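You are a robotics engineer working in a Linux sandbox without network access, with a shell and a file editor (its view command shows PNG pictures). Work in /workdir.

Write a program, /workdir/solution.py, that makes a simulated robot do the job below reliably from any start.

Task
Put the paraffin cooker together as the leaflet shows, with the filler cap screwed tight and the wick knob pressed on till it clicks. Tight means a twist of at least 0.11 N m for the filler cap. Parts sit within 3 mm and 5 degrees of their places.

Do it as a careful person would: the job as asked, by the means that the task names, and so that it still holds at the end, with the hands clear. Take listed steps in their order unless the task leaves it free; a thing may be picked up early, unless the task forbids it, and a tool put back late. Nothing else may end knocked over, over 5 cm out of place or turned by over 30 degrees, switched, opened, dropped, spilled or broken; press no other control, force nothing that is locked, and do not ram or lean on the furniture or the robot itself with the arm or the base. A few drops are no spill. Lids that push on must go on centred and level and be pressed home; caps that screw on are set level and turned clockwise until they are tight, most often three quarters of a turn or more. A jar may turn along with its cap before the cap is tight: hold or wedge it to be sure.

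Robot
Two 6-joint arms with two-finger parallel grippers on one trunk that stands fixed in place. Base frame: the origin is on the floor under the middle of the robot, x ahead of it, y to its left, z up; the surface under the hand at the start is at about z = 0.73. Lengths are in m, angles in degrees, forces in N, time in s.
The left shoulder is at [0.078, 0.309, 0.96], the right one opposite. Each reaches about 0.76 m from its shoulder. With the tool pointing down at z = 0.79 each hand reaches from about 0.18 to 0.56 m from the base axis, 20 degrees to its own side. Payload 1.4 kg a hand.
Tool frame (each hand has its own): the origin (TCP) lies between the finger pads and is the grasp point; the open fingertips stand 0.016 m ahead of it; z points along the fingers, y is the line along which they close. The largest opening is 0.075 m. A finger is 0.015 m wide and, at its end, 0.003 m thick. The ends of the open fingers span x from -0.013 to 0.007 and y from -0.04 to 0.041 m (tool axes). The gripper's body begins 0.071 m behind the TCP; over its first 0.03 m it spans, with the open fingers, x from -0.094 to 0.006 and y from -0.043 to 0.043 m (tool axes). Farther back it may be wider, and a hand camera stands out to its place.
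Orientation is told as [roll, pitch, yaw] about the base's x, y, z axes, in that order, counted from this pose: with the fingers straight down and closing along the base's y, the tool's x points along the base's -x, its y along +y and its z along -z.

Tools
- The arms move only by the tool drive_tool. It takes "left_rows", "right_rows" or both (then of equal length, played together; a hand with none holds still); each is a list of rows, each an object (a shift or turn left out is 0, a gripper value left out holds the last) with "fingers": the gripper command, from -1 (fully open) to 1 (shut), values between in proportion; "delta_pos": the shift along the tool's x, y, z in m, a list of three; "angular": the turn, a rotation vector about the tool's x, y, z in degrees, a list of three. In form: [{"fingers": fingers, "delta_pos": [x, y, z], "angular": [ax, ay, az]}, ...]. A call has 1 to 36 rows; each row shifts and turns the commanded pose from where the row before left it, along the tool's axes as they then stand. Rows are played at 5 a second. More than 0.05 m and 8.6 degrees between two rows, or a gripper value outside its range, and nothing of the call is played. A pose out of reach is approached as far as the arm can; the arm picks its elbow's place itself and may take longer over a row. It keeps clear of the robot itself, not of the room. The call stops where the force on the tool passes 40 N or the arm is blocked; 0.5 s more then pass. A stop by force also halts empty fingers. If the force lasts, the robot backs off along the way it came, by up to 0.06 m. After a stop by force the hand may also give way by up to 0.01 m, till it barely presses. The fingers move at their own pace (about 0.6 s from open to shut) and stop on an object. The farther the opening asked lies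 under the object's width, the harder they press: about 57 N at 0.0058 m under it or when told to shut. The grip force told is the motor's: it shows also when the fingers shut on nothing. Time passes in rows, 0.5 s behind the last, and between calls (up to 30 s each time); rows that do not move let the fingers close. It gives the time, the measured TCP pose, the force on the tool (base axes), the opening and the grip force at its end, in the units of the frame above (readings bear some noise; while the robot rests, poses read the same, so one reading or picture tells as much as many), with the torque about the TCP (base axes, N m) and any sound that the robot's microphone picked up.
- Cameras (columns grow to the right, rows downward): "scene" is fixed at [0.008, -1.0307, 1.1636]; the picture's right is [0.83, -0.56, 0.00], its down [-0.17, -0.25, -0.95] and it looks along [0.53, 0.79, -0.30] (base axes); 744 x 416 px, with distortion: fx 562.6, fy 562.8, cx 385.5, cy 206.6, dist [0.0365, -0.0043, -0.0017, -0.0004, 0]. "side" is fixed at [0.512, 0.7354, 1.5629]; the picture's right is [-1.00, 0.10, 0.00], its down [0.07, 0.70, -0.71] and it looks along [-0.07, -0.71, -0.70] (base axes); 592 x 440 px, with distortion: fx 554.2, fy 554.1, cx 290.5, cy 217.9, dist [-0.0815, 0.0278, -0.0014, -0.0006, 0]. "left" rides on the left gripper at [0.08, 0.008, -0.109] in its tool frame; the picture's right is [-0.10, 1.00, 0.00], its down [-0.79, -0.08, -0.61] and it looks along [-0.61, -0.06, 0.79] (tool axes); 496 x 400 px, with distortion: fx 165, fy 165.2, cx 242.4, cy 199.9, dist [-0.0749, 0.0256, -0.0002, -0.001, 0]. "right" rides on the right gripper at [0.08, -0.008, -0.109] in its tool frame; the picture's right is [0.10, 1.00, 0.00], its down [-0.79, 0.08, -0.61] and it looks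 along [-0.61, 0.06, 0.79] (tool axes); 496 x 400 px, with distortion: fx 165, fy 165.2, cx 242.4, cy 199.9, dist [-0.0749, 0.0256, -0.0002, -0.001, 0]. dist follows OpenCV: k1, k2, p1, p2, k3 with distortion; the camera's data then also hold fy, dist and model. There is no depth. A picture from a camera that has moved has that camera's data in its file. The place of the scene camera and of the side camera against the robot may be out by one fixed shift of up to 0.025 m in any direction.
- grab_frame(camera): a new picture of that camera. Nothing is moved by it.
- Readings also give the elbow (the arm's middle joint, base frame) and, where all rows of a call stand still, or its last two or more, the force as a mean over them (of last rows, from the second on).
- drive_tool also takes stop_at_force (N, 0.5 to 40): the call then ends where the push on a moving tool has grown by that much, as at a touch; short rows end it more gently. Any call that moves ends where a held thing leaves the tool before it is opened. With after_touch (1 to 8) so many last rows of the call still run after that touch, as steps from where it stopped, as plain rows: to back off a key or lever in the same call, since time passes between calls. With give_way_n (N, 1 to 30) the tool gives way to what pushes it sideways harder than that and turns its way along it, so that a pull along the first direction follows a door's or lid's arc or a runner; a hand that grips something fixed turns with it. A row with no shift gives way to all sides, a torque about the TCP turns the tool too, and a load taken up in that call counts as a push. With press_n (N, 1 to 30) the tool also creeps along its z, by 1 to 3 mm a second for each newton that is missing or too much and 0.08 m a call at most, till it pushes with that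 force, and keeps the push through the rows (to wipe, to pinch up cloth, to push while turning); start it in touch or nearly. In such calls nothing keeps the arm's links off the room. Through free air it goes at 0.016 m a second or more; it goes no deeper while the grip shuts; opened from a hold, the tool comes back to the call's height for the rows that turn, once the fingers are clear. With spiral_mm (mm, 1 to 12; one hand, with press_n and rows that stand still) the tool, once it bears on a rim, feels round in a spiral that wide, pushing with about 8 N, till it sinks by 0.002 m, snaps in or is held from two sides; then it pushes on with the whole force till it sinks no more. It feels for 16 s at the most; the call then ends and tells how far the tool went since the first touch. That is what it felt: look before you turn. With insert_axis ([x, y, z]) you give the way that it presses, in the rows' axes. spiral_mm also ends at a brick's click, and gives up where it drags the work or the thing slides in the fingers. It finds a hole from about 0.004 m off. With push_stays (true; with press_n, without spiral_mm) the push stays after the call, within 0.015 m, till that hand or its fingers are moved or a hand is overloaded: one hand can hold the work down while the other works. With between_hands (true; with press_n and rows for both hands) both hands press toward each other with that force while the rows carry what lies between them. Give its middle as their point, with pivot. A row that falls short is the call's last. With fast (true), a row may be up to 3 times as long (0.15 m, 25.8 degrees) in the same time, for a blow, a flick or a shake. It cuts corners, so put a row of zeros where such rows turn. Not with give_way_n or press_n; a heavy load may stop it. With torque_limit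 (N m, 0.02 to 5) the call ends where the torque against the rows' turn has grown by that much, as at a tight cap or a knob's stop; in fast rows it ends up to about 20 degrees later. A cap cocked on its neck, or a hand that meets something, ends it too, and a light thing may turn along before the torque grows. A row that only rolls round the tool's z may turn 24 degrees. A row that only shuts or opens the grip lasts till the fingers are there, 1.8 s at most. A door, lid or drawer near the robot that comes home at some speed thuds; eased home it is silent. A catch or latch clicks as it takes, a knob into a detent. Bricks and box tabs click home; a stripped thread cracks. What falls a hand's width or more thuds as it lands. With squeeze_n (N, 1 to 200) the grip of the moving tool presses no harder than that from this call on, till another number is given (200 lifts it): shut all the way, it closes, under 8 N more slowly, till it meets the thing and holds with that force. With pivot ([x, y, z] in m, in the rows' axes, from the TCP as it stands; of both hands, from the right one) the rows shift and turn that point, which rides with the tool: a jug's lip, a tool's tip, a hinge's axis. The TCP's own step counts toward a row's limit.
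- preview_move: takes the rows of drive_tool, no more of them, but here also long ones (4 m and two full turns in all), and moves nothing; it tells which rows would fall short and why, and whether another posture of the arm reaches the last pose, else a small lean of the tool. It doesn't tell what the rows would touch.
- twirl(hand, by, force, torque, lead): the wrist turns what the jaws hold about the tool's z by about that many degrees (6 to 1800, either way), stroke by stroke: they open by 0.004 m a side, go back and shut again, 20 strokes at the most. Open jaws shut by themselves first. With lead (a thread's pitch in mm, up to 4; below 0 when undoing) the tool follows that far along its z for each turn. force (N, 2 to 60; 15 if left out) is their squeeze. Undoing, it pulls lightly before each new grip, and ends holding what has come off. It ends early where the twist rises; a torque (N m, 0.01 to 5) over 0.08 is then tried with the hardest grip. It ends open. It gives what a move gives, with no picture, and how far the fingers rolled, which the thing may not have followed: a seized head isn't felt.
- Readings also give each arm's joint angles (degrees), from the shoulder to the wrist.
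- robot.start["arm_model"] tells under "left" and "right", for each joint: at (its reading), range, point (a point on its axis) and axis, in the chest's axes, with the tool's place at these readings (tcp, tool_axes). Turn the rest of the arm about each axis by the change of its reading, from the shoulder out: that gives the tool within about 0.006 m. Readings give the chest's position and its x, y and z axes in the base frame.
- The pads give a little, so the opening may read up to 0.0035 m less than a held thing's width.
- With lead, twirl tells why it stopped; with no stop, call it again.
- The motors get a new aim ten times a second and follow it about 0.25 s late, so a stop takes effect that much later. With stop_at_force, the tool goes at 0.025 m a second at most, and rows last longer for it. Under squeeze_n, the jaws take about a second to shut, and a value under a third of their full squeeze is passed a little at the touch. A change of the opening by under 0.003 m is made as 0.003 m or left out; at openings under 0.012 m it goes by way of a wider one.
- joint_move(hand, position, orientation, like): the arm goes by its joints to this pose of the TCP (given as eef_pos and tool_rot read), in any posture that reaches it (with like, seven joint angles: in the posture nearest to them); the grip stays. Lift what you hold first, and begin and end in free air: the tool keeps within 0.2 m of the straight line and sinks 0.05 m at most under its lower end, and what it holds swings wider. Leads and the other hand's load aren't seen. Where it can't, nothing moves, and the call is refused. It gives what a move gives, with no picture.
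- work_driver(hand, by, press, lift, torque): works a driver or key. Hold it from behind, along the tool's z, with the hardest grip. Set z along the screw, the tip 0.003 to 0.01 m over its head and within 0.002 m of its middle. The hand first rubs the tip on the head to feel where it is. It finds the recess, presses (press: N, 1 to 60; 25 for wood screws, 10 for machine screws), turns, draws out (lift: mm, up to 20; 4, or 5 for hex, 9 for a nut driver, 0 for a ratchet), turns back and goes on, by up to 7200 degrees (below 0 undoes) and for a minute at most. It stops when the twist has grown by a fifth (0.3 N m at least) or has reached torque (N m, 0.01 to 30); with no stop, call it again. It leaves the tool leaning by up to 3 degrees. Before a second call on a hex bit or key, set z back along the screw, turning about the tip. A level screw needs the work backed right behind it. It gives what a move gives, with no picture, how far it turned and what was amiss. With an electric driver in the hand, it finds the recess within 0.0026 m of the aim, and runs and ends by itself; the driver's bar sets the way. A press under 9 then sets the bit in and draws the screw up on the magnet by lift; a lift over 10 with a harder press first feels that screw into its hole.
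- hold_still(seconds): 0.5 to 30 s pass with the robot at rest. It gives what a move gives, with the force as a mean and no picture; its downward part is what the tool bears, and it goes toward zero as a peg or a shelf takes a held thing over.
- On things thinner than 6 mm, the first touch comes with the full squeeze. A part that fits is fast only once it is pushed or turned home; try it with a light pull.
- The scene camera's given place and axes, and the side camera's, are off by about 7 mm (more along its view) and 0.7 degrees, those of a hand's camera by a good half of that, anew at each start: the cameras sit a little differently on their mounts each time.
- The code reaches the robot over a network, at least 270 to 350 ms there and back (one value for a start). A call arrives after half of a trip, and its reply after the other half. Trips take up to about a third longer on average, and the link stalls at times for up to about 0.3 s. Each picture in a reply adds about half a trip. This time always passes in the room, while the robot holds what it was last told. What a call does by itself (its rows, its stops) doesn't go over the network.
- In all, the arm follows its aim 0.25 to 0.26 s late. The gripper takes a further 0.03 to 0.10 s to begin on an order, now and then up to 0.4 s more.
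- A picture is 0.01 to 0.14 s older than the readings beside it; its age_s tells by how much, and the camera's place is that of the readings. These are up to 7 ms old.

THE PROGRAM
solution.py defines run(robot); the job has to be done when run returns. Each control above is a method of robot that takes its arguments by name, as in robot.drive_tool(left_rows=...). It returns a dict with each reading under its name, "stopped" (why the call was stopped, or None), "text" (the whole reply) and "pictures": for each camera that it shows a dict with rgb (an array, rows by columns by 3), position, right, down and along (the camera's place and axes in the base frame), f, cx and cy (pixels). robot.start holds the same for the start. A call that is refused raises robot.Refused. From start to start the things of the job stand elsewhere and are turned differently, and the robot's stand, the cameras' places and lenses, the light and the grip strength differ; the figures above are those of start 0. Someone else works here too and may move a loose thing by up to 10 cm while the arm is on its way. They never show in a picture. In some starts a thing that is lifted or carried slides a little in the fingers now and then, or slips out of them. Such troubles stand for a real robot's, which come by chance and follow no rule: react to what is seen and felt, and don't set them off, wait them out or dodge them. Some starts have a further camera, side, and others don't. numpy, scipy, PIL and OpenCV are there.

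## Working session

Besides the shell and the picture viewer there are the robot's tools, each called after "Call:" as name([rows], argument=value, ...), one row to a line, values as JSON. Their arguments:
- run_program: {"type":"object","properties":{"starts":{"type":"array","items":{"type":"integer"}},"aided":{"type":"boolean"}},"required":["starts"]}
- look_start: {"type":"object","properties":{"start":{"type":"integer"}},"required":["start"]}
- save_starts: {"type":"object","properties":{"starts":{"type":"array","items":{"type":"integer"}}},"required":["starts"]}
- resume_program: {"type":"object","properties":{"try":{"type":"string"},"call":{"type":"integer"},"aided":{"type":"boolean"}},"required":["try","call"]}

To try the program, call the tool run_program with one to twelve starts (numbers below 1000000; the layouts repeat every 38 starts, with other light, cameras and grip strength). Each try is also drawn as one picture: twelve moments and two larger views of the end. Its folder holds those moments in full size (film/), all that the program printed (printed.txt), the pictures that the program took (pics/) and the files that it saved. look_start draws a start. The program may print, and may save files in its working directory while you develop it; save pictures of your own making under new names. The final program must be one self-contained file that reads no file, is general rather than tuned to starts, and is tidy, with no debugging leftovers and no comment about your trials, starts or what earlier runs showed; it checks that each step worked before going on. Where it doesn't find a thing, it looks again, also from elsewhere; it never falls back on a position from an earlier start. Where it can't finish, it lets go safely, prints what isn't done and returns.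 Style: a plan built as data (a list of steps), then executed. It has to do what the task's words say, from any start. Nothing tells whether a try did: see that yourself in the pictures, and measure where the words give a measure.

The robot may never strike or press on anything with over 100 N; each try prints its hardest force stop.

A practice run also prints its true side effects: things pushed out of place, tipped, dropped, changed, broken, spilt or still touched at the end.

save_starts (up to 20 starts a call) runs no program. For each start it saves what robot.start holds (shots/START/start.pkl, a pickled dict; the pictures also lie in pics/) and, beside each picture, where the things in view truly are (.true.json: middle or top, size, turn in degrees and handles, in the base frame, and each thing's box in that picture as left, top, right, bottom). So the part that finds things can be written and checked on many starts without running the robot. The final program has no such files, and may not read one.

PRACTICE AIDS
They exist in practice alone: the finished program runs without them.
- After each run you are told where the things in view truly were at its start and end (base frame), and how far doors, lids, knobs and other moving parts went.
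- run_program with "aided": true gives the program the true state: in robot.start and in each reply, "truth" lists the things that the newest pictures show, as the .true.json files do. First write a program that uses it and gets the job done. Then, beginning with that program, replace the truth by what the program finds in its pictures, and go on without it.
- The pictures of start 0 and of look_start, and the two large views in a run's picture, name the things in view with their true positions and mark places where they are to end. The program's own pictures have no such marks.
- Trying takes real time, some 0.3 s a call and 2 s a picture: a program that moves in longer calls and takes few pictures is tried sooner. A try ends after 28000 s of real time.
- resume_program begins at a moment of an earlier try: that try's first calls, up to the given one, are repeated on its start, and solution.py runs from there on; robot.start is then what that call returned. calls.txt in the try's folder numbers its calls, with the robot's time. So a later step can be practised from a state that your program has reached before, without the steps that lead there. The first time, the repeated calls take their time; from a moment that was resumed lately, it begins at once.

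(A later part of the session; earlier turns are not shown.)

```bash
cd /workdir && cat src/motion.py src/find.py
```

```text
# --------------------------------------------------------------------------- moving

class Trouble(Exception):
    """A step did not go as it should."""


class NoWay(Trouble):
    """A hand cannot get to a place, and has not moved."""


class Room:
    """What is in a hand's way: shapes with their frames, and balls that fill the other arm."""

    def __init__(self, placed, other=None):
        back = np.array([inverse(T) for T, kind in placed for _ in kind.bulk])
        bulk = np.concatenate([kind.bulk for _, kind in placed])
        self.turn, self.shift = back[:, :3, :3], (back[:, :3, 3] - bulk[:, :3])[..., None]
        self.half, self.ring = bulk[:, 3:6, None], bulk[:, 6:]
        self.other = other

    def clearance(self, balls, table=True):
        P = self.turn @ balls[:, :3].T + self.shift
        P[:, 0] = np.where(self.ring >= 0, np.hypot(P[:, 0], P[:, 1]) - self.ring, P[:, 0])
        d = np.abs(P) - self.half
        gaps = np.sqrt((np.maximum(d, 0) ** 2).sum(1)) + np.minimum(d.max(1), 0)
        gaps = gaps.min(0)
        if table:
            gaps = np.minimum(gaps, balls[:, 2] - TABLE + 0.006 * (balls[:, 3] < 0.005))
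        if self.other is not None:
            gaps = np.minimum(gaps, (cdist(balls[:, :3], self.other[:, :3]) - self.other[:, 3]).min(1) - 0.03)
        return (gaps - balls[:, 3]).min()


OWN_STAND = Room([(frame(TABLE * UP), ROBOT_STAND)])


def between(A, B, t):
    return frame(A[:3, 3] + t * (B[:3, 3] - A[:3, 3]), A[:3, :3] @ rot_of(t * vector_of(A[:3, :3].T @ B[:3, :3])))


def span(A, B):
    """The shift and the turn from one frame to another."""
    step = twist(inverse(A) @ B)
    return np.linalg.norm(step[:3]), np.linalg.norm(step[3:])


def rising(T, by):
    return T, shifted(T, by * UP)


def eased(count):
    t = np.arange(1, count + 1) / count
    return t * t * (3 - 2 * t)


class Hand(Arm):
    """An arm that can be moved. `command` is the pose that its motors are believed to aim at."""

    def __init__(self, robot, name):
        super().__init__(name)
        self.robot, self.heard = robot, ''
        self.held = self.grip = None
        self.note(robot.start)
        self.command, self.trust = self.reading, 1
        self.first_shot = Shot(self, robot.start['pictures'][name])

    def note(self, reply):
        roll, pitch, yaw = np.array(reply[self.name + '_tool_rot']) * DEG
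        self.reading = frame(reply[self.name + '_eef_pos'], rot_z(yaw) @ rot_y(pitch) @ rot_x(roll) @ DOWN)
        self.opening = reply[self.name + '_opening']
        self.force = np.array(reply.get(self.name + '_mean force', reply[self.name + '_ft_force']))
        self.moment = np.array(reply[self.name + '_moment'])

    def shoot(self):
        return Shot(self, self.robot.grab_frame(camera=self.name)['pictures'][self.name])

    @property
    def lag(self):
        """How far the tool is held back from its command; about 2 N push it back by 1 mm."""
        return self.reading[:3, 3] - self.command[:3, 3]

    def bare(self, opening):
        return hand_balls(opening, self.side)

    @property
    def load(self):
        """Balls that fill the hand and what it holds, in the tool frame."""
        balls = self.bare(self.opening)
        if self.held is not None:
            part = self.held.kind.balls
            balls = np.r_[balls, np.c_[apply(self.held.pose, part[:, :3]), part[:, 3]]]
        return balls

    @property
    def joints(self):
        return self.solve(self.command)[0]

    @property
    def rest_joints(self):
        """A posture out of the other arm's way."""
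        return self.solve(frame(self.base + (0.2, 0.17 * self.side, 0.04), attitude(0.5 * self.side, 20 * DEG)))[0]

    def play(self, poses, opening=None, **options):
        """Commands the poses one by one; tells whether it got through them all."""
        for first in range(0, len(poses), 36):
            chain = [self.command, *poses[first:first + 36]]
            steps = [twist(inverse(a) @ b) for a, b in zip(chain, chain[1:])]
            rows = [{'delta_pos': s[:3].tolist(), 'angular': (s[3:] / DEG).tolist()} for s in steps]
            if opening is not None:
                rows[0]['fingers'] = float(np.clip(1 - 2 * opening / WIDEST, -1, 1))
            reply = self.robot.drive_tool(**{self.name + '_rows': rows}, **options)
            self.note(reply)
            self.heard += reply['text']
            self.command = chain[-1]
            cut_short = bool(reply['stopped']) or 'out of reach' in reply['text']
            if cut_short:
                self.command, self.trust = self.reading, 0
            if self.held is not None and opening is None and not self.grip.holds(self.opening):
                part, self.held = self.held, None
                part.lose()
                raise Trouble(f'the {part.name} slipped out of the fingers')
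            if cut_short:
                return False
        return True

    def rest(self):
        """In free air the tool stands at its command, so the belief about that is corrected."""
        if np.linalg.norm(self.lag) > 0.003:
            self.trust = 0
        self.command = between(self.command, self.reading, 1 / (self.trust + 1))
        self.trust = min(self.trust + 1, 5)

    def jaws(self, opening, **options):
        self.play([self.command] * 4, opening, **options)

    def slide(self, goal, step=0.012, **options):
        """Takes the command along a straight line."""
        shift, turn = span(self.command, goal)
        count = int(1.5 * max(shift / step, turn / (5 * DEG))) + 1
        return self.play([between(self.command, goal, t) for t in eased(count)], **options)

    def glide(self, T, step=0.012, **options):
        """Takes the tool along a straight line through free air, till it is truly at T."""
        goal = self.reading_for(T)
        done = self.slide(goal, step, **options)
        if done:
            self.rest()
            if span(self.reading, goal)[0] > 0.0025:
                done = self.slide(goal, step, **options)
        return done

    def lower(self, T):
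        """Glides down to T with care; a stop that only the joints' friction caused is gone past."""
        for _ in range(3):
            before = self.reading[2, 3]
            if self.glide(T, stop_at_force=12):
                return self.lag[2] < 0.0025
            if self.reading[2, 3] > before - 0.001:
                break
        return False

    def touch_down(self, T, force=10):
        """Goes toward T till the tool or its load bears on something."""
        goal = self.reading_for(T)
        for _ in range(3):
            before = self.reading[2, 3]
            if self.slide(goal, 0.003, stop_at_force=force) or self.reading[2, 3] > before - 0.001:
                break
            if self.reading[2, 3] < goal[2, 3] + 0.0075:
                break

    def sweep(self, postures):
        """Goes through these joint readings, halting at each."""
        poses, q = [], self.joints
        for goal in postures:
            count = 2
            while True:
                leg = [self.chain(q + t * (goal - q))[0] for t in np.r_[0, eased(count)]]
                worst = max(max(shift / 0.04, turn / (8 * DEG)) for shift, turn in map(span, leg, leg[1:]))
                if worst < 1:
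                    break
                count = int(count * worst) + 1
            poses, q = poses + leg[1:] + leg[-1:], goal
        done = self.play(poses[:-1])
        if done:
            self.rest()
        return done

    def raised(self, T, height):
        """A posture with the tool lifted to this height; it leans or draws back if it has to."""
        p, R = T[:3, 3], T[:3, :3]
        outward = unit((p - self.base) * [1, 1, 0])
        for back, lean in ((0, 0), (0, 10), (0.03, 0), (0.03, 10), (0.03, 20), (0.07, 20), (0.12, 30)):
            q, room = self.posture(frame(np.r_[p[:2], max(height, p[2])] - back * outward,
                                         rot_of(np.cross(outward, UP) * lean * DEG) @ R))
            if room > 1 * DEG:
                return q
        return None

    def gap(self, room, q, load):
        """The clearance in a posture. The robot also keeps off its stand by where it reads itself to be."""
        gap, read = room.clearance(self.balls(q, load)), self.chain(q)[0]
        if read[0, 3] < 0.35:
            gap = min(gap, OWN_STAND.clearance(np.c_[apply(read, load[:, :3]), load[:, 3]], table=False) - 0.003)
        return gap

    def leeway(self, room, route, load):
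        """By how much a route keeps clearer of the room than it has to."""
        ends = [self.balls(q, load) for q in (route[0], route[-1])]
        allowed = [min(self.gap(room, q, load) - 0.003, 0.02) for q in (route[0], route[-1])]
        least = np.inf
        for a, b in zip(route, route[1:]):
            count = int(np.abs(self.balls(a, load) - self.balls(b, load)).max() / 0.012) + 2
            for t in np.arange(1, count + 1) / count:
                q = a + t * (b - a)
                balls = self.balls(q, load)
                need = min(0.025, *(gap + 0.2 * np.abs(balls - end).max() for gap, end in zip(allowed, ends)))
                least = min(least, self.gap(room, q, load) - need)
                if least < -0.012:
                    return least
        return least

    def route(self, room, start, goal, load):
        """The postures of a low way between two postures that keeps clear of the room."""
        A, B = (self.footing(self.errors) @ self.chain(q + self.errors[:6])[0] for q in (start, goal))
        home = self.posture(frame(self.base + (0.3, 0, 0.09), attitude(0, 40 * DEG)))[0]
        routes = [[]]
        for height in np.arange(min(A[2, 3], B[2, 3]) + 0.03, 1.13, 0.03):
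            up, down = self.raised(A, height), self.raised(B, height)
            if up is not None and down is not None:
                routes.append([up] * bool(height > A[2, 3]) + [down] * bool(height > B[2, 3]))
        routes += [[*way[:1], home, *way[-1:]] for way in routes[::-2]]
        best, most = None, -0.012
        for way in routes:
            leeway = self.leeway(room, [start, *way, goal], load)
            if leeway > most:
                best, most = [*way, goal], leeway
            if leeway >= 0:
                break
        if best is None:
            raise NoWay(f'the {self.name} hand finds no clear way')
        return best

    def travel(self, room, goal):
        """Goes round what is in the room to these joint readings."""
        if not self.sweep(self.route(room, self.joints, goal, self.load)):
            if span(self.reading, self.chain(goal)[0])[0] > 0.008:
                raise Trouble(f'the {self.name} hand was stopped on its way')

    def joints_for(self, T):
        q, reach = self.solve(self.reading_for(T))
        if reach < -2 * DEG:
            raise NoWay(f'the {self.name} hand does not reach that far')
        return q

    def strain(self, room, poses, load, margin=2.0):
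        """How awkward these poses are; infinite if they lack `margin` in degrees to a limit or mm to the room."""
        postures = []
        for T in poses:
            postures.append(self.posture(T))
            if postures[-1][1] < margin * DEG:
                return np.inf
        reach = min(r for _, r in postures) / DEG
        gap = min(self.gap(room, q, load) for q, _ in postures) / MM
        if gap < margin:
            return np.inf
        q = postures[0][0]
        return 8 / max(reach, 0.5) + 10 / np.clip(gap, 0.5, 25) + 0.3 * q[4] ** 2 + 0.15 * q[5] ** 2


# --------------------------------------------------------------------------- finding

def ramp(value, low, high):
    return np.clip((value - low) / (high - low), 0, 1)


class Clues:
    """What a picture tells a search: the direction of its edges, its colours and what is in the way."""

    def __init__(self, shot, things):
        self.shot, self.camera = shot, shot.camera
        image = shot.picture.smooth
        du, dv = (cv2.Sobel(image, -1, *order, scale=1 / 8) for order in ((1, 0), (0, 1)))
        power = (du * du + dv * dv).sum(-1) + 60
        doubled = np.dstack([(du * du - dv * dv).sum(-1) / power, 2 * (du * dv).sum(-1) / power])
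        self.edges = np.dstack([cv2.GaussianBlur(doubled, (0, 0), 0.6), self.depth(things)])
        r, g, b = np.moveaxis(image + 10, -1, 0)
        total = r + g + b
        red, yellow, bright = (r - g) / total, (r + g - 2 * b) / 2 / total, total / 3
        grey = ramp(yellow, 0.085, 0.04) * ramp(np.abs(red), 0.1, 0.05)
        self.colours = {GREEN: ramp((g - np.maximum(r, b)) / total, 0.02, 0.08), RED: ramp(red, 0.15, 0.27),
                        DARK: np.maximum(ramp(bright, 100, 55), grey * ramp(bright, 170, 120)) * ramp(red, -0.15, -0.05),
                        LIGHT: grey * ramp(bright, 80, 140), BRASS: ramp(yellow, 0.11, 0.22) * ramp(red, 0.3, 0.2)}

    def depth(self, things):
        """For each pixel, how far away the gripper or a known thing blocks the view."""
        picture = self.shot.picture
        depth = np.full(picture.rgb.shape[:2], 9, np.float32)
        back = inverse(self.camera)
        covers = [(apply(inverse(self.shot.arm.eye), block.corners), 0) for block in self.shot.blocks]
        covers += [(apply(back @ thing.world, thing.kind.balls[:, :3]), np.linalg.norm(apply(back, thing.place)))
                   for thing in things if thing.kind.solid]
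        for X, far in sorted(covers, key=lambda cover: -cover[1]):
            X = X[X[:, 2] > 0.25 * np.linalg.norm(X, axis=1)]
            if len(X) > 2:
                hull = cv2.convexHull(picture.project(X).astype(np.int32))
                cv2.fillConvexPoly(depth, hull, far)
                cv2.polylines(depth, [hull], True, far, 3 if far else 7)
        depth[:2] = depth[-2:] = depth[:, :2] = depth[:, -2:] = 0
        return depth

    def evidence(self, kind, poses):
        """Sums over the edges and over the spots of a shape at places near each other.

        The rows are: agreement of the edges, their share in view, and the same for the spots.
        """
        picture, sums = self.shot.picture, np.zeros((4, len(poses)), np.float32)
        back = inverse(self.camera)
        mean = frame(poses[:, :3, 3].mean(0), poses[0, :3, :3])
        T = back @ mean
        centre = apply(T, kind.middle)
        far = np.linalg.norm(centre)
        if far > 0.62 + kind.radius or centre[2] < 0.4 * far or not picture.inside(picture.project(centre), -40):
            return sums
        moves = ((poses[:, :3, 3] - mean[:3, 3]) @ back[:3, :3].T).astype(np.float32)[:, None]

        def seen(points):
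            X = apply(T, points).astype(np.float32) + moves
            uv = picture.project(X)
            values = sample(self.edges, uv)
            return uv, values, (values[..., 2] ** 2 > (X * X).sum(-1)) & (X[..., 2] > 0.05)

        E = edge_points(kind.solids, inverse(T)[:3, 3], kind.size / 8)
        E = E[np.linspace(0, len(E) - 1, min(len(E), 48)).astype(int)]
        if len(E):
            n = picture.across(apply(T, E[:, :3]), E[:, 3:6] @ T[:3, :3].T, E[:, 6:9] @ T[:3, :3].T)[1]
            _, values, visible = seen(E[:, :3])
            agreement = values[..., 0] * (n[:, 0] ** 2 - n[:, 1] ** 2) + values[..., 1] * 2 * n[:, 0] * n[:, 1]
            sums[:2] = (agreement * visible).mean(1), visible.mean(1)
        if len(kind.spots):
            uv, _, visible = seen(kind.spots[:, :3])
            colour = sample(self.colours[kind.spots[0, 3]][..., None], uv)[..., 0]
            sums[2:] = (colour * visible).mean(1), visible.mean(1)
        return sums * min(1, (0.3 / far) ** 2)


def scores(clues, kind, poses):
    """How well the pictures speak for a shape at each of these places."""
    edge, edge_share, colour, colour_share = sum(c.evidence(kind, poses) for c in clues)
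    if not kind.solids:
        return colour / (colour_share + 0.3)
    return edge / (edge_share + 0.3) * (0.25 + 0.75 * colour / (colour_share + 0.05) if len(kind.spots) else 1)


def likely_places(clues, kind, area, step, attitudes=(frame(TABLE * UP),)):
    """The best place in each tile of the table within (x0, x1, y0, y1), with its score, the best first."""
    side = step * int(np.ceil(0.08 / step))
    offsets = np.stack(np.meshgrid(*[np.arange(0, side - 1e-6, step)] * 2), -1).reshape(-1, 2)
    found = []
    for x in np.arange(area[0], area[1], side):
        for y in np.arange(area[2], area[3], side):
            for T in attitudes:
                poses = np.tile(T, (len(offsets), 1, 1))
                poses[:, :2, 3] += offsets + (x, y)
                values = scores(clues, kind, poses)
                found.append((values.max(), poses[values.argmax()]))
    found.sort(key=lambda entry: -entry[0])
    places = [apply(T, kind.middle) for _, T in found]
    return [entry for i, entry in enumerate(found[:40])
            if all(np.linalg.norm(places[i] - other) > 0.02 for other in places[:i])]
```

```bash
cd /workdir && cat src/scene.py
```

```text
# --------------------------------------------------------------------------- the scene

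# Places of the tool from which the table is seen: x, y, heading and lean (degrees).
VIEWS = {'left': [(0.27, 0.40, 15, 12), (0.42, 0.32, 40, 22), (0.35, 0.30, -55, 30), (0.50, 0.20, -30, 28),
                  (0.28, 0.18, -5, 28), (0.36, 0.05, -55, 20), (0.33, 0.00, 25, 18)],
         'right': [(0.25, -0.50, 0, 20), (0.36, -0.48, 30, 33), (0.45, -0.35, -15, 30), (0.33, -0.30, -10, 10),
                   (0.42, -0.28, 45, 15), (0.45, -0.02, 25, 25), (0.30, -0.08, -15, 18)]}
VIEW_HEIGHTS = (0.96, 1.0)
OTHER_VIEWS = [(0.06, 0.05, -20), (-0.03, -0.06, 20)]
WORKTOP = (0.13, 0.85, -0.72, 0.56)
FOUND = 0.27
ON_TABLE, NUDGED, SLID = spread_of(4, 0.1, 0.05, 2), spread_of(4, 0.1, 0.1, 3), spread_of(3, 4, 4, 2)


class Moved(Trouble):
    """A thing has to be looked for."""


def on_table(x, y, turn=0.0):
    return frame((x, y, TABLE), rot_z(turn))


def around(place, reach):
    return place[0] - reach, place[0] + reach, place[1] - reach, place[1] + reach


class Scene:
    """What is known about the things on the table, and how more is found out."""

    def __init__(self, robot, parts):
        self.hands = [Hand(robot, 'left'), Hand(robot, 'right')]
        self.parts = parts
        self.legs = [part for part in parts if part.kind is LEG]
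        self.top = next(part for part in parts if part.kind is TOP)
        self.tank, self.rack = Thing('tank', TANK), Thing('leg rack', RACK)
        self.others = [Thing('candle pack', PACK), Thing('leaflet', LEAFLET), Thing('second leaflet', LEAFLET)]
        self.tracker = Tracker(self.hands, [self.tank, self.rack, *parts, *self.others])
        self.trusted, self.table = set(), None
        for hand in self.hands:
            self.tracker.seat_camera(hand.first_shot)

    def other(self, hand):
        return self.hands[hand is self.hands[0]]

    def placed(self, *but):
        return [(t.world, t.kind) for t in self.tracker.known() if t not in but and not isinstance(t.parent, Hand)]

    def room(self, hand, *but, parked=False):
        """What is in this hand's way, with the other hand where it is or else parked."""
        other = self.other(hand)
        stand = hand.footing(hand.errors) @ frame(TABLE * UP)
        return Room([*self.placed(*but), (stand, ROBOT_STAND)],
                    other.balls(other.rest_joints if parked else other.joints, other.load))

    def go(self, hand, T):
        hand.travel(self.room(hand), hand.joints_for(T))

    def park(self, hand):
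        if span(hand.command, hand.chain(hand.rest_joints)[0])[0] > 0.02:
            hand.travel(self.room(hand), hand.rest_joints)

    # ----- following known things

    def shoot(self, hand):
        shot = hand.shoot()
        self.tracker.arrive(hand, shot.reading)
        return shot

    def follow(self, shot, thing, least=0.35, slack=None):
        """Takes in where a picture shows a thing, which may have shifted by about `slack`."""
        fit = self.tracker.measure(shot, thing)
        if slack is not None:
            loose = self.tracker.measure(shot, thing, slack)
            if loose.count >= 15 and loose.quality > max(fit.quality + 0.08, 0.45):
                self.tracker.loosen(thing, slack, thing.kind.middle)
                fit = loose
        fit.good = fit.count >= 15 and fit.quality > least and fit.surprise < 5
        if fit.good:
            self.tracker.accept(fit)
        return fit

    def look(self, hand, *wanted):
        """Takes a picture; the wanted things have to be about where they are thought to be."""
        shot, gone = self.shoot(hand), []
        for thing in wanted:
            held = isinstance(thing.parent, Hand)
            fit = self.follow(shot, thing, slack=SLID if held else NUDGED)
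            if not fit.good and fit.count >= 15 and not held:
                gone.append(thing)
        for thing in (self.tank, *self.parts):
            if thing not in wanted and not thing.lost and thing.parent is None:
                if np.linalg.norm(thing.place - shot.camera[:3, 3]) < 0.36:
                    fit = self.follow(shot, thing, 0.45)
                    if fit.count >= 25 and fit.quality < 0.2 and thing not in self.trusted:
                        gone.append(thing)
        for thing in gone:
            (self.rack if thing.parent is self.rack else thing).lose()
        if gone:
            raise Moved(f'the {gone[0].name} is not where it was')
        return shot

    def settle(self, shots, *things):
        """Fits things to many pictures, the clearest fits first; gives how many were good."""
        left = [(shot, thing) for shot in shots for thing in things]
        left = [(s, t) for s, t in left if np.linalg.norm(t.place - s.camera[:3, 3]) < 0.42 + 1.5 * t.kind.radius]
        left.sort(key=lambda pair: np.linalg.norm(pair[1].place - pair[0].camera[:3, 3]))
        count = len(left)
        for least in (0.62, 0.55, 0.48, 0.4):
            for shot, thing in list(left):
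                self.tracker.arrive(shot.arm, shot.reading)
                if self.follow(shot, thing, least).good:
                    left.remove((shot, thing))
        return count - len(left)

    # ----- finding things

    def views(self, offset=(0, 0, 0)):
        """The views that a free hand can take, shifted by x, y and a turn in degrees."""
        found = []
        for hand in self.hands:
            room = self.room(hand, parked=True)
            for x, y, yaw, lean in VIEWS[hand.name] if hand.held is None else ():
                for z in VIEW_HEIGHTS:
                    T = frame((x + offset[0], y + offset[1], z), attitude((yaw + offset[2]) * DEG, lean * DEG))
                    q, reach = hand.posture(T)
                    if reach > 0 and hand.gap(room, q, hand.load) > 0.012:
                        found.append((hand, T))
                        break
        return found

    def survey(self, views):
        shots = []
        for hand, T in views:
            self.park(self.other(hand))
            if hand.opening < WIDEST - 0.005:
                hand.jaws(WIDEST)
            with contextlib.suppress(NoWay):
                self.go(hand, T)
                shots.append(self.shoot(hand))
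        return shots

    def find_tank(self, shots):
        """Finds the two big green things, and from them how the arms and their cameras are off."""
        places = [T for _, T in likely_places([Clues(shot, []) for shot in shots], GREEN_RING, WORKTOP, 0.01)]
        first = places[0]
        second = next((T for T in places if span(first, T)[0] > 0.17), None)
        if second is None:
            return False
        self.tank.kind, before = BARE_TANK, self.tracker.state()

        def agreement(pair):
            qualities = []
            for thing, T in zip((self.tank, self.top), pair):
                self.tracker.put(thing, None, T, spread_of(12, 0.1, 0.05, 0.1))
            for thing in (self.tank, self.top):
                fits = [self.tracker.measure(shot, thing) for shot in shots]
                qualities += sorted([fit.quality for fit in fits if fit.count > 60] + [0] * 4)[-4:]
            return np.mean(qualities)

        agreement(max([(first, second), (second, first)], key=agreement))
        good = self.settle(shots, self.tank, self.top)
        self.tank.kind = TANK
        self.find_heading(self.tank, TANK, shots, 360)
        if good > 8 and self.settle(shots, self.tank) > 3:
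            return True
        self.tracker.restore(before)
        return False

    def find_heading(self, thing, kind, shots, period):
        """Turns a thing about its axis to where the pictures show its details."""
        clues, turns = [Clues(shot, []) for shot in shots], np.arange(-period / 2, period / 2, 2) * DEG
        values = [scores(clues, kind, turned(thing.world, turn)[None])[0] for turn in turns]
        self.tracker.turn(thing, turns[np.argmax(values)])
        self.tracker.loosen(thing, spread_of(0, 0, 0, 2))
        return max(values)

    def find(self, thing, shots, area=WORKTOP, turns=(0,)):
        """Searches pictures for a thing that stands on the table."""
        kind = {RACK: FULL_RACK, TANK: BARE_TANK}.get(thing.kind, thing.kind)
        known = [t for t in self.tracker.known() if t.parent is not thing and not isinstance(t.parent, Hand)]
        clues, room = [Clues(shot, known) for shot in shots], Room([(t.world, t.kind) for t in known])
        step = np.clip(kind.radius / 8, 0.003, 0.005)
        for value, T in likely_places(clues, kind, area, step, [on_table(0, 0, turn * DEG) for turn in turns]):
            if value > FOUND and room.clearance(np.c_[apply(T, kind.core), np.zeros(len(kind.core))]) > 0:
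                self.tracker.put(thing, None, T, ON_TABLE)
                break
        else:
            return False
        if thing.kind in (TANK, POT_STAND):
            self.find_heading(thing, thing.kind, shots, 360 if thing is self.tank else 90)
        if thing is self.rack:
            for leg, at in zip(self.legs, RACK_HOLES):
                if leg.pose is None:
                    self.tracker.put(leg, thing, frame(np.r_[at, RACK_FLOOR] * MM), spread_of(0.4, 0.2, 0.5, 0.1))
            self.settle(shots, *(leg for leg in self.legs if leg.parent is thing))
        if thing not in self.others:
            self.settle(shots, thing)
        return True

    def look_for(self, thing):
        """Looks for a thing near where it was last, then all over the table from other places."""
        turns = range(-80, 91, 10) if thing is self.rack else (0,)
        if thing.pose is not None:
            last = np.r_[thing.place[:2], TABLE]

            def clearness(view):
                X = apply(inverse(view[1] @ view[0].eye), last + np.array(ring(0.08, 0, 0, 8))[:, :3])
                return (~view[0].first_shot.blocked(X) / (X * X).sum(1)).sum()

            views = sorted(self.views(), key=clearness)[-3:]
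            shots = self.survey(sorted(views, key=lambda view: view[0].side))
            if self.find(thing, shots, around(last, 0.16), turns):
                if np.linalg.norm(thing.place - last) < 0.005:
                    self.trusted.add(thing)
                return
        for offset in OTHER_VIEWS:
            if self.find(thing, self.survey(self.views(offset)), WORKTOP, turns):
                return
        raise Trouble(f'the {thing.name} is not to be found')

    def take_stock(self):
        """Finds everything on the table."""
        shots = []
        for offset in [(0, 0, 0), *OTHER_VIEWS]:
            shots += self.survey(self.views(offset))
            if self.find_tank(shots):
                break
        else:
            raise Trouble('the tank is not to be found')
        pack, *leaflets = self.others
        for leaflet in leaflets:
            self.find(leaflet, shots, (0.5, 1.0, -0.4, 1.0))
        loose = [part for part in self.parts if part.kind not in (TOP, LEG)]
        for thing in [self.rack, pack, *sorted(loose, key=lambda part: -part.kind.radius)]:
            self.find(thing, shots)
        self.find_lost()
        self.table = ConvexHull([thing.place[:2] for thing in (self.tank, *self.parts)]).equations

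    def find_lost(self):
        for thing in (self.tank, self.rack, *self.parts):
            if thing.lost:
                self.look_for(thing)
```

```bash
cd /workdir && cat src/work.py
```

```text
# --------------------------------------------------------------------------- handling parts

LEANS = np.array([0, 10, 20, 28, 35, 42, 48, 54, 62, 70]) * DEG
BACK_LEANS = np.array([-10, -20, -28]) * DEG
YAWS = np.arange(24) * 15 * DEG
HOVER = 0.012
# Where a part is tried round its seat: mm along and across the camera's line of sight.
PROBES = [(0, 0), (0, 0), (-1, 0), (1, 0), (0, -1), (0, 1), (0, 0), (-2, 0), (2, 0), (-1, -1.5), (1, 1.5)]


class Seat:
    """A place for a part on the thing `base`, or on the table; in mm.

    The part's foot clears everything at `over`, meets the seat's rim at `mouth` and ends at `floor`.
    """

    def __init__(self, base, at, over=0, mouth=0, floor=0):
        self.base, self.at = base, np.array([*at, 0]) * MM
        self.over, self.mouth, self.floor = over * MM, mouth * MM, floor * MM
        self.rise = self.over + HOVER - self.floor

    def frame(self, height):
        return (on_table(0, 0) if self.base is None else self.base.world) @ frame(self.at + height * UP)

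    def height(self, part):
        return apply(inverse(self.frame(0)), part.place)[2]


class Way:
    """Which hand takes a part, and how."""

    def __init__(self, cost, hand, grip, lean, yaw):
        self.cost, self.hand, self.grip, self.lean, self.yaw = cost, hand, grip, lean, yaw

    def tool(self, part):
        return self.grip.tool(part.place, self.yaw + (heading(part.world) if part.kind.keyed else 0), self.lean)


def fingertips_on(point, yaw, lean, roll=0.0):
    """The tool's frame that sets the shut fingers' lowest edge on a point."""
    R = attitude(yaw, lean) @ rot_z(roll)
    corners = np.array([(x, y, 16) for x in (FINGER[0, 1], FINGER_FRONT) for y in (-3, 3)]) * MM @ R.T
    over = corners[:, 2] - corners[:, 2].min()
    lowest = np.average(corners - over[:, None] * UP, 0, np.exp(-over / 0.003))
    return frame(point - lowest, R)


class Handling(Scene):
    """Taking parts and setting them down."""

    def __init__(self, robot, parts):
        super().__init__(robot, parts)
        self.setbacks = collections.Counter()

    # ----- choosing

    def ways(self, part, seat, start=None):
        """The ways of taking a part, from `start` if that is given, to a seat; the easiest first."""
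        kind, found = part.kind, []
        for hand in self.hands:
            room = self.room(hand, part, parked=True)
            for grip in kind.grips:
                yaws, load = YAWS[::6] if grip.square else YAWS, hand.bare(grip.opening)
                for lean in LEANS if seat.base else (*BACK_LEANS, *LEANS):
                    def strains(T, rise):
                        turn = heading(T) if kind.keyed else 0
                        return np.array([hand.strain(room, rising(grip.tool(T[:3, 3], turn + yaw, lean), rise), load)
                                         for yaw in yaws])

                    total = strains(part.world if start is None else start, self.headroom(part, grip))
                    if np.isfinite(total).any():
                        setting = strains(seat.frame(seat.floor), seat.rise)
                        total += np.resize(setting.reshape(-1, len(yaws) // 4 if kind.keyed else 1).min(0), len(yaws))
                        cost = total.min() + 1.5 * (lean - 0.15) ** 2 + (0, 1.5, np.inf)[self.setbacks[part, hand, lean]]
                        found.append(Way(cost, hand, grip, lean, yaws[total.argmin()]))
        return sorted((way for way in found if np.isfinite(way.cost)), key=lambda way: way.cost)

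    @staticmethod
    def headroom(part, grip):
        """How far the hand rises for its fingers to be over a part."""
        return part.kind.height - grip.tip + HOVER

    def free_seats(self, part, near):
        """Where a part can stand for a while, the nearest to a point first."""
        if part.kind is LEG:
            seats = [Seat(self.rack, at, 31, 28, RACK_FLOOR) for at in RACK_HOLES]
            seats += [Seat(self.tank, at, *IN_SOCKET) for at in SOCKETS]
            seats = [seat for seat in seats if not self.is_taken(seat, part)]
        else:
            room, seats = Room(self.placed(part)), []
            for x, y in np.mgrid[WORKTOP[0]:WORKTOP[1]:0.03, WORKTOP[2]:WORKTOP[3]:0.03].reshape(2, -1).T:
                if (self.table @ (x, y, 1)).max() < 0 and self.room_round(room, part, (x, y, TABLE)) > 0.025:
                    seats.append(Seat(None, (x / MM, y / MM)))
        return sorted(seats, key=lambda seat: np.linalg.norm(seat.frame(0)[:2, 3] - near[:2]))

    def is_taken(self, seat, but=None):
        return any(leg is not but and leg.parent is seat.base and np.linalg.norm((leg.pose[:3, 3] - seat.at)[:2]) < 0.01
                   for leg in self.legs)

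    @staticmethod
    def room_round(room, part, foot):
        """How far a part standing here keeps from everything else."""
        outline = np.array(ring(part.kind.radius, 0.012, 0, 16) + ring(0.6 * part.kind.radius, 0.012, 0))
        return room.clearance(outline + np.r_[foot, 0], table=False)

    # ----- taking

    def take(self, part, way):
        hand, grip = way.hand, way.grip
        self.setbacks[part, hand, way.lean] += 1
        self.park(self.other(hand))
        hand.jaws(grip.opening)
        self.go(hand, shifted(way.tool(part), self.headroom(part, grip) * UP))
        self.look(hand, part)
        hand.glide(shifted(way.tool(part), self.headroom(part, grip) * UP))
        if not hand.lower(way.tool(part)):
            raise Trouble(f'the fingers met something on the way down to the {part.name}')
        self.look(hand, part)
        hand.glide(way.tool(part))
        hand.jaws(0.0)
        if not grip.holds(hand.opening):
            hand.jaws(grip.opening)
            self.tracker.loosen(part, NUDGED)
            raise Trouble(f'the fingers missed the {part.name}')
        lift = HOVER + (0 if part.parent is None else 0.025)
        self.tracker.reparent(part, hand)
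        hand.held, hand.grip = part, grip
        self.setbacks.clear()
        self.centre_in_hand(hand, spread_of(0.4, 0.3, 0.7, 0.7))
        hand.glide(shifted(hand.tool, lift * UP), step=0.005)

    def centre_in_hand(self, hand, spread):
        """The held part may have shifted, but the fingers keep it in their middle."""
        part = hand.held
        back = inverse(part.pose)
        pinch, across = apply(back, PINCH), back[:3, 1]
        self.tracker.loosen(part, spread, pinch)
        self.tracker.loosen_along(part, across * 0.002)
        axis = pinch[2] * UP
        row = np.zeros(len(self.tracker.cov))
        row[part.slots] = np.r_[across, np.cross(axis, across)]
        self.tracker.constrain(row, -apply(part.pose, axis)[1] - hand.grip.offset[1], 0.0005)

    # ----- setting down

    def aim_at(self, hand, seat):
        """A function that gives the tool's frame for each height of the held part over a seat."""
        def aim(turn):
            return lambda height: turned(seat.frame(height), turn) @ inverse(hand.held.pose)

        room, load = self.room(hand, parked=True), hand.bare(hand.grip.release)
        aims = [aim(turn) for turn in (YAWS[::6] if hand.held.kind.keyed and seat.base else YAWS)]
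        strains = [hand.strain(room, rising(aim(seat.floor), seat.rise), load, 0) for aim in aims]
        if not np.isfinite(min(strains)):
            raise Trouble(f'the {hand.name} hand cannot bring the {hand.held.name} there')
        return aims[np.argmin(strains)]

    def set_down(self, hand, seat):
        part, base = hand.held, [seat.base] if seat.base else []
        self.park(self.other(hand))
        self.go(hand, self.aim_at(hand, seat)(seat.over + HOVER))
        self.tracker.loosen(part, spread_of(0.3, 0.3, 0.4, 0.2))
        self.look(hand, *base, part)
        if part.kind is TOP and base:
            self.hover(hand, seat)
            self.find_sockets(hand)
        aim = self.hover(hand, seat)
        hand.heard = ''
        for off in PROBES if base else PROBES[:2]:
            hand.lower(aim(seat.mouth + 0.005))
            self.look(hand, *base)
            self.feed(hand, seat, aim, rot_z(tool_yaw(hand.tool)) @ np.r_[off, 0] * MM)
            if seat.height(part) < seat.floor + 0.0035:
                return self.let_go(hand, seat)
            if base:
                self.caught_on_rim(hand, seat)
            hand.glide(shifted(hand.tool, max(seat.mouth + 0.016 - seat.height(part), 0.004) * UP), step=0.005)
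            self.look(hand, *base, part)
        hand.glide(aim(seat.over + HOVER), step=0.005)
        raise Trouble(f'the {part.name} does not go into its place')

    def hover(self, hand, seat):
        """Holds the part level over its seat; gives the aim for it."""
        aim = self.aim_at(hand, seat)
        if span(hand.tool, aim(seat.over + HOVER))[1] > 10 * DEG:
            self.go(hand, aim(seat.over + HOVER))
        hand.glide(aim(seat.over + HOVER))
        return aim

    @staticmethod
    def feed(hand, seat, aim, off):
        """Lowers the part into its seat, taking out on the way what the joints' friction adds sideways."""
        trim = off
        for height in seat.mouth + np.array([4, 3, 2, 1]) * MM if seat.base else ():
            hand.slide(hand.reading_for(shifted(aim(height), trim)), 0.002)
            miss = (seat.frame(0)[:3, 3] + off - hand.held.place) * [1, 1, 0]
            trim = trim + np.clip(0.7 * miss, -0.0008, 0.0008)
        hand.touch_down(shifted(aim(seat.floor - 0.005), trim))

    def caught_on_rim(self, hand, seat):
        """A part that bears on its seat's rim tells its height, which the camera cannot tell from its distance."""
        part, gap = hand.held, seat.mouth - seat.height(hand.held)
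        self.centre_in_hand(hand, spread_of(0.5, 0.5, 1, 0.5))
        self.tracker.loosen_along(part, unit(apply(inverse(part.pose), hand.eye[:3, 3])) * 0.003)
        if abs(gap) < 0.005:
            self.tracker.constrain((self.tracker.sensitivity(part) - self.tracker.sensitivity(seat.base))[2], gap, 0.0005)
        self.tracker.loosen(seat.base, spread_of(0.5, 0, 0, 0.3))

    def let_go(self, hand, seat):
        part, grip = hand.held, hand.grip
        if seat.base is not None:
            self.tracker.loosen(seat.base, spread_of(0.7, 0, 0, 0.5))
        hand.slide(hand.reading)
        hand.jaws(grip.release)
        hand.held = None
        if seat.base is None:
            self.tracker.put(part, None, on_table(*part.place[:2], heading(part.world)), ON_TABLE)
        else:
            turn = heading(inverse(seat.base.world) @ part.world)
            self.tracker.put(part, seat.base, frame(seat.at + seat.floor * UP, rot_z(turn)), spread_of(0.5, 0.7, 0.5, 1))
        hand.glide(shifted(hand.tool, (self.headroom(part, grip) + 0.003) * UP), step=0.006)

    def find_sockets(self, hand):
        """The other hand looks under the held top to see how its sockets stand."""
        part, other = hand.held, self.other(hand)
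        other.jaws(WIDEST)
        room, views = self.room(other), []
        for far, bearing, aside, lean in itertools.product((0.21, 0.25, 0.3), YAWS, (-0.6, 0, 0.6), (62, 72)):
            R = attitude(bearing + aside, lean * DEG)
            T = frame(part.place - far * rot_z(bearing)[:, 0] + 0.008 * UP - R @ other.eye[:3, 3], R)
            cost = other.strain(room, [T], other.load, 8) + 8 * far + 0.5 * abs(aside) + span(other.tool, T)[0]
            views += [(cost, T)] if np.isfinite(cost) else []
        looks = 0
        for _, T in sorted(views, key=lambda view: view[0]):
            try:
                self.go(other, T)
            except NoWay:
                continue
            shot, looks = self.look(other, self.tank, part), looks + 1
            if self.find_heading(part, TOP_SOCKETS, [shot], 90) > 0.2:
                part.kind = TOP_SOCKETS
                good = self.follow(shot, part).good
                part.kind = TOP
                if good:
                    return self.park(other)
            if looks == 4:
                break
        raise Trouble("the top's sockets are not to be seen")

    # ----- going by stages

    def bring_nearer(self, part, seat):
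        """Moves a part to where it can be taken to its seat from."""
        middle = (part.place + seat.frame(0)[:3, 3]) / 2
        for stage in self.free_seats(part, middle * [0.8, 1, 1])[:12]:
            first = self.ways(part, stage)
            if not first:
                continue
            if self.ways(part, seat, stage.frame(stage.floor)):
                self.take(part, first[0])
                return self.set_down(first[0].hand, stage)
        if part.kind not in (KNOB, CAP, CARRIER):
            raise Trouble(f'the {part.name} is out of reach')
        self.drag(part, seat)

    def drag_plan(self, part, seat):
        """A hand, and places of a squat part with the angles of the fingertips that draw it along them."""
        things = Room(self.placed(part))
        rooms = {hand: (self.room(hand, part, parked=True), hand.bare(0)) for hand in self.hands}
        changes = np.array(list(itertools.product((0, -4, 4), repeat=3))) * DEG

        def margin(hand, foot, angles):
            postures = [hand.posture(T) for T in rising(fingertips_on(foot + part.kind.height * UP, *angles), 0.015)]
            reach = min(reach for _, reach in postures) / DEG
            if reach < 0:
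                return reach - 100
            return min(reach, 14, *(hand.gap(rooms[hand][0], q, rooms[hand][1]) / MM for q, _ in postures))

        def improved(hand, foot, angles, rounds):
            for _ in range(rounds):
                if margin(hand, foot, angles) > 10:
                    break
                angles = max(angles + changes, key=lambda angles: margin(hand, foot, angles))
            return angles

        starts = []
        for hand, roll in itertools.product(self.hands, np.array([-90, -45, 0, 45, 90]) * DEG):
            angles = max(itertools.product(YAWS, LEANS[1:], [roll]), key=lambda angles: margin(hand, part.place, angles))
            angles = improved(hand, part.place, np.array(angles), 5)
            starts.append((margin(hand, part.place, angles), hand, angles))
        starts = sorted((start for start in starts if start[0] > 3), key=lambda start: -start[0])[:3]
        least, found = min(self.room_round(things, part, part.place), 0.008), []
        for far, bearing in itertools.product((0.045, 0.07, 0.1, 0.13), YAWS[::2]):
            if found and min(cost for cost, *_ in found) < 5 + 20 * far:
                break
            path = part.place + np.linspace(0, far, int(far / 0.02) + 1)[:, None] * rot_z(bearing)[:, 0]
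            ways = (min(self.room_round(things, part, foot) for foot in path[1:]) >= least
                    and self.ways(part, seat, frame(path[-1])))
            for _, hand, angles in starts if ways else ():
                stations = [(path[0], angles)]
                for foot in path[1:]:
                    stations.append((foot, improved(hand, foot, stations[-1][1], 2)))
                worst = min(margin(hand, *station) for station in stations)
                if worst > 3:
                    found.append((ways[0].cost + 15 / worst + 20 * far, hand, stations))
                    break
        if not found:
            raise Trouble(f'the {part.name} is out of reach')
        return min(found, key=lambda entry: entry[0])[1:]

    def drag(self, part, seat):
        """Draws a squat part over the table with the fingertips on its top."""
        hand, stations = self.drag_plan(part, seat)
        planned = part.place

        def pose(station, over):
            foot, angles = stations[station]
            return fingertips_on(foot + part.place - planned + (part.kind.height + over) * UP, *angles)

        self.park(self.other(hand))
        hand.jaws(0.02)
        self.go(hand, pose(0, 0.015))
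        self.look(hand, part)
        hand.jaws(0.0)
        hand.glide(pose(0, 0.006))
        for depth in (0.004, 0.006, 0.008):
            hand.slide(hand.reading_for(pose(0, -depth)), 0.003, stop_at_force=25)
            if hand.lag[2] > 0.004:
                break
        for station in range(1, len(stations)):
            hand.slide(hand.reading_for(pose(station, -depth)), 0.004)
        hand.glide(pose(-1, 0.015), step=0.004)
        self.setbacks.clear()
        self.tracker.put(part, None, on_table(*stations[-1][0][:2]), ON_TABLE)
        self.look_for(part)
```

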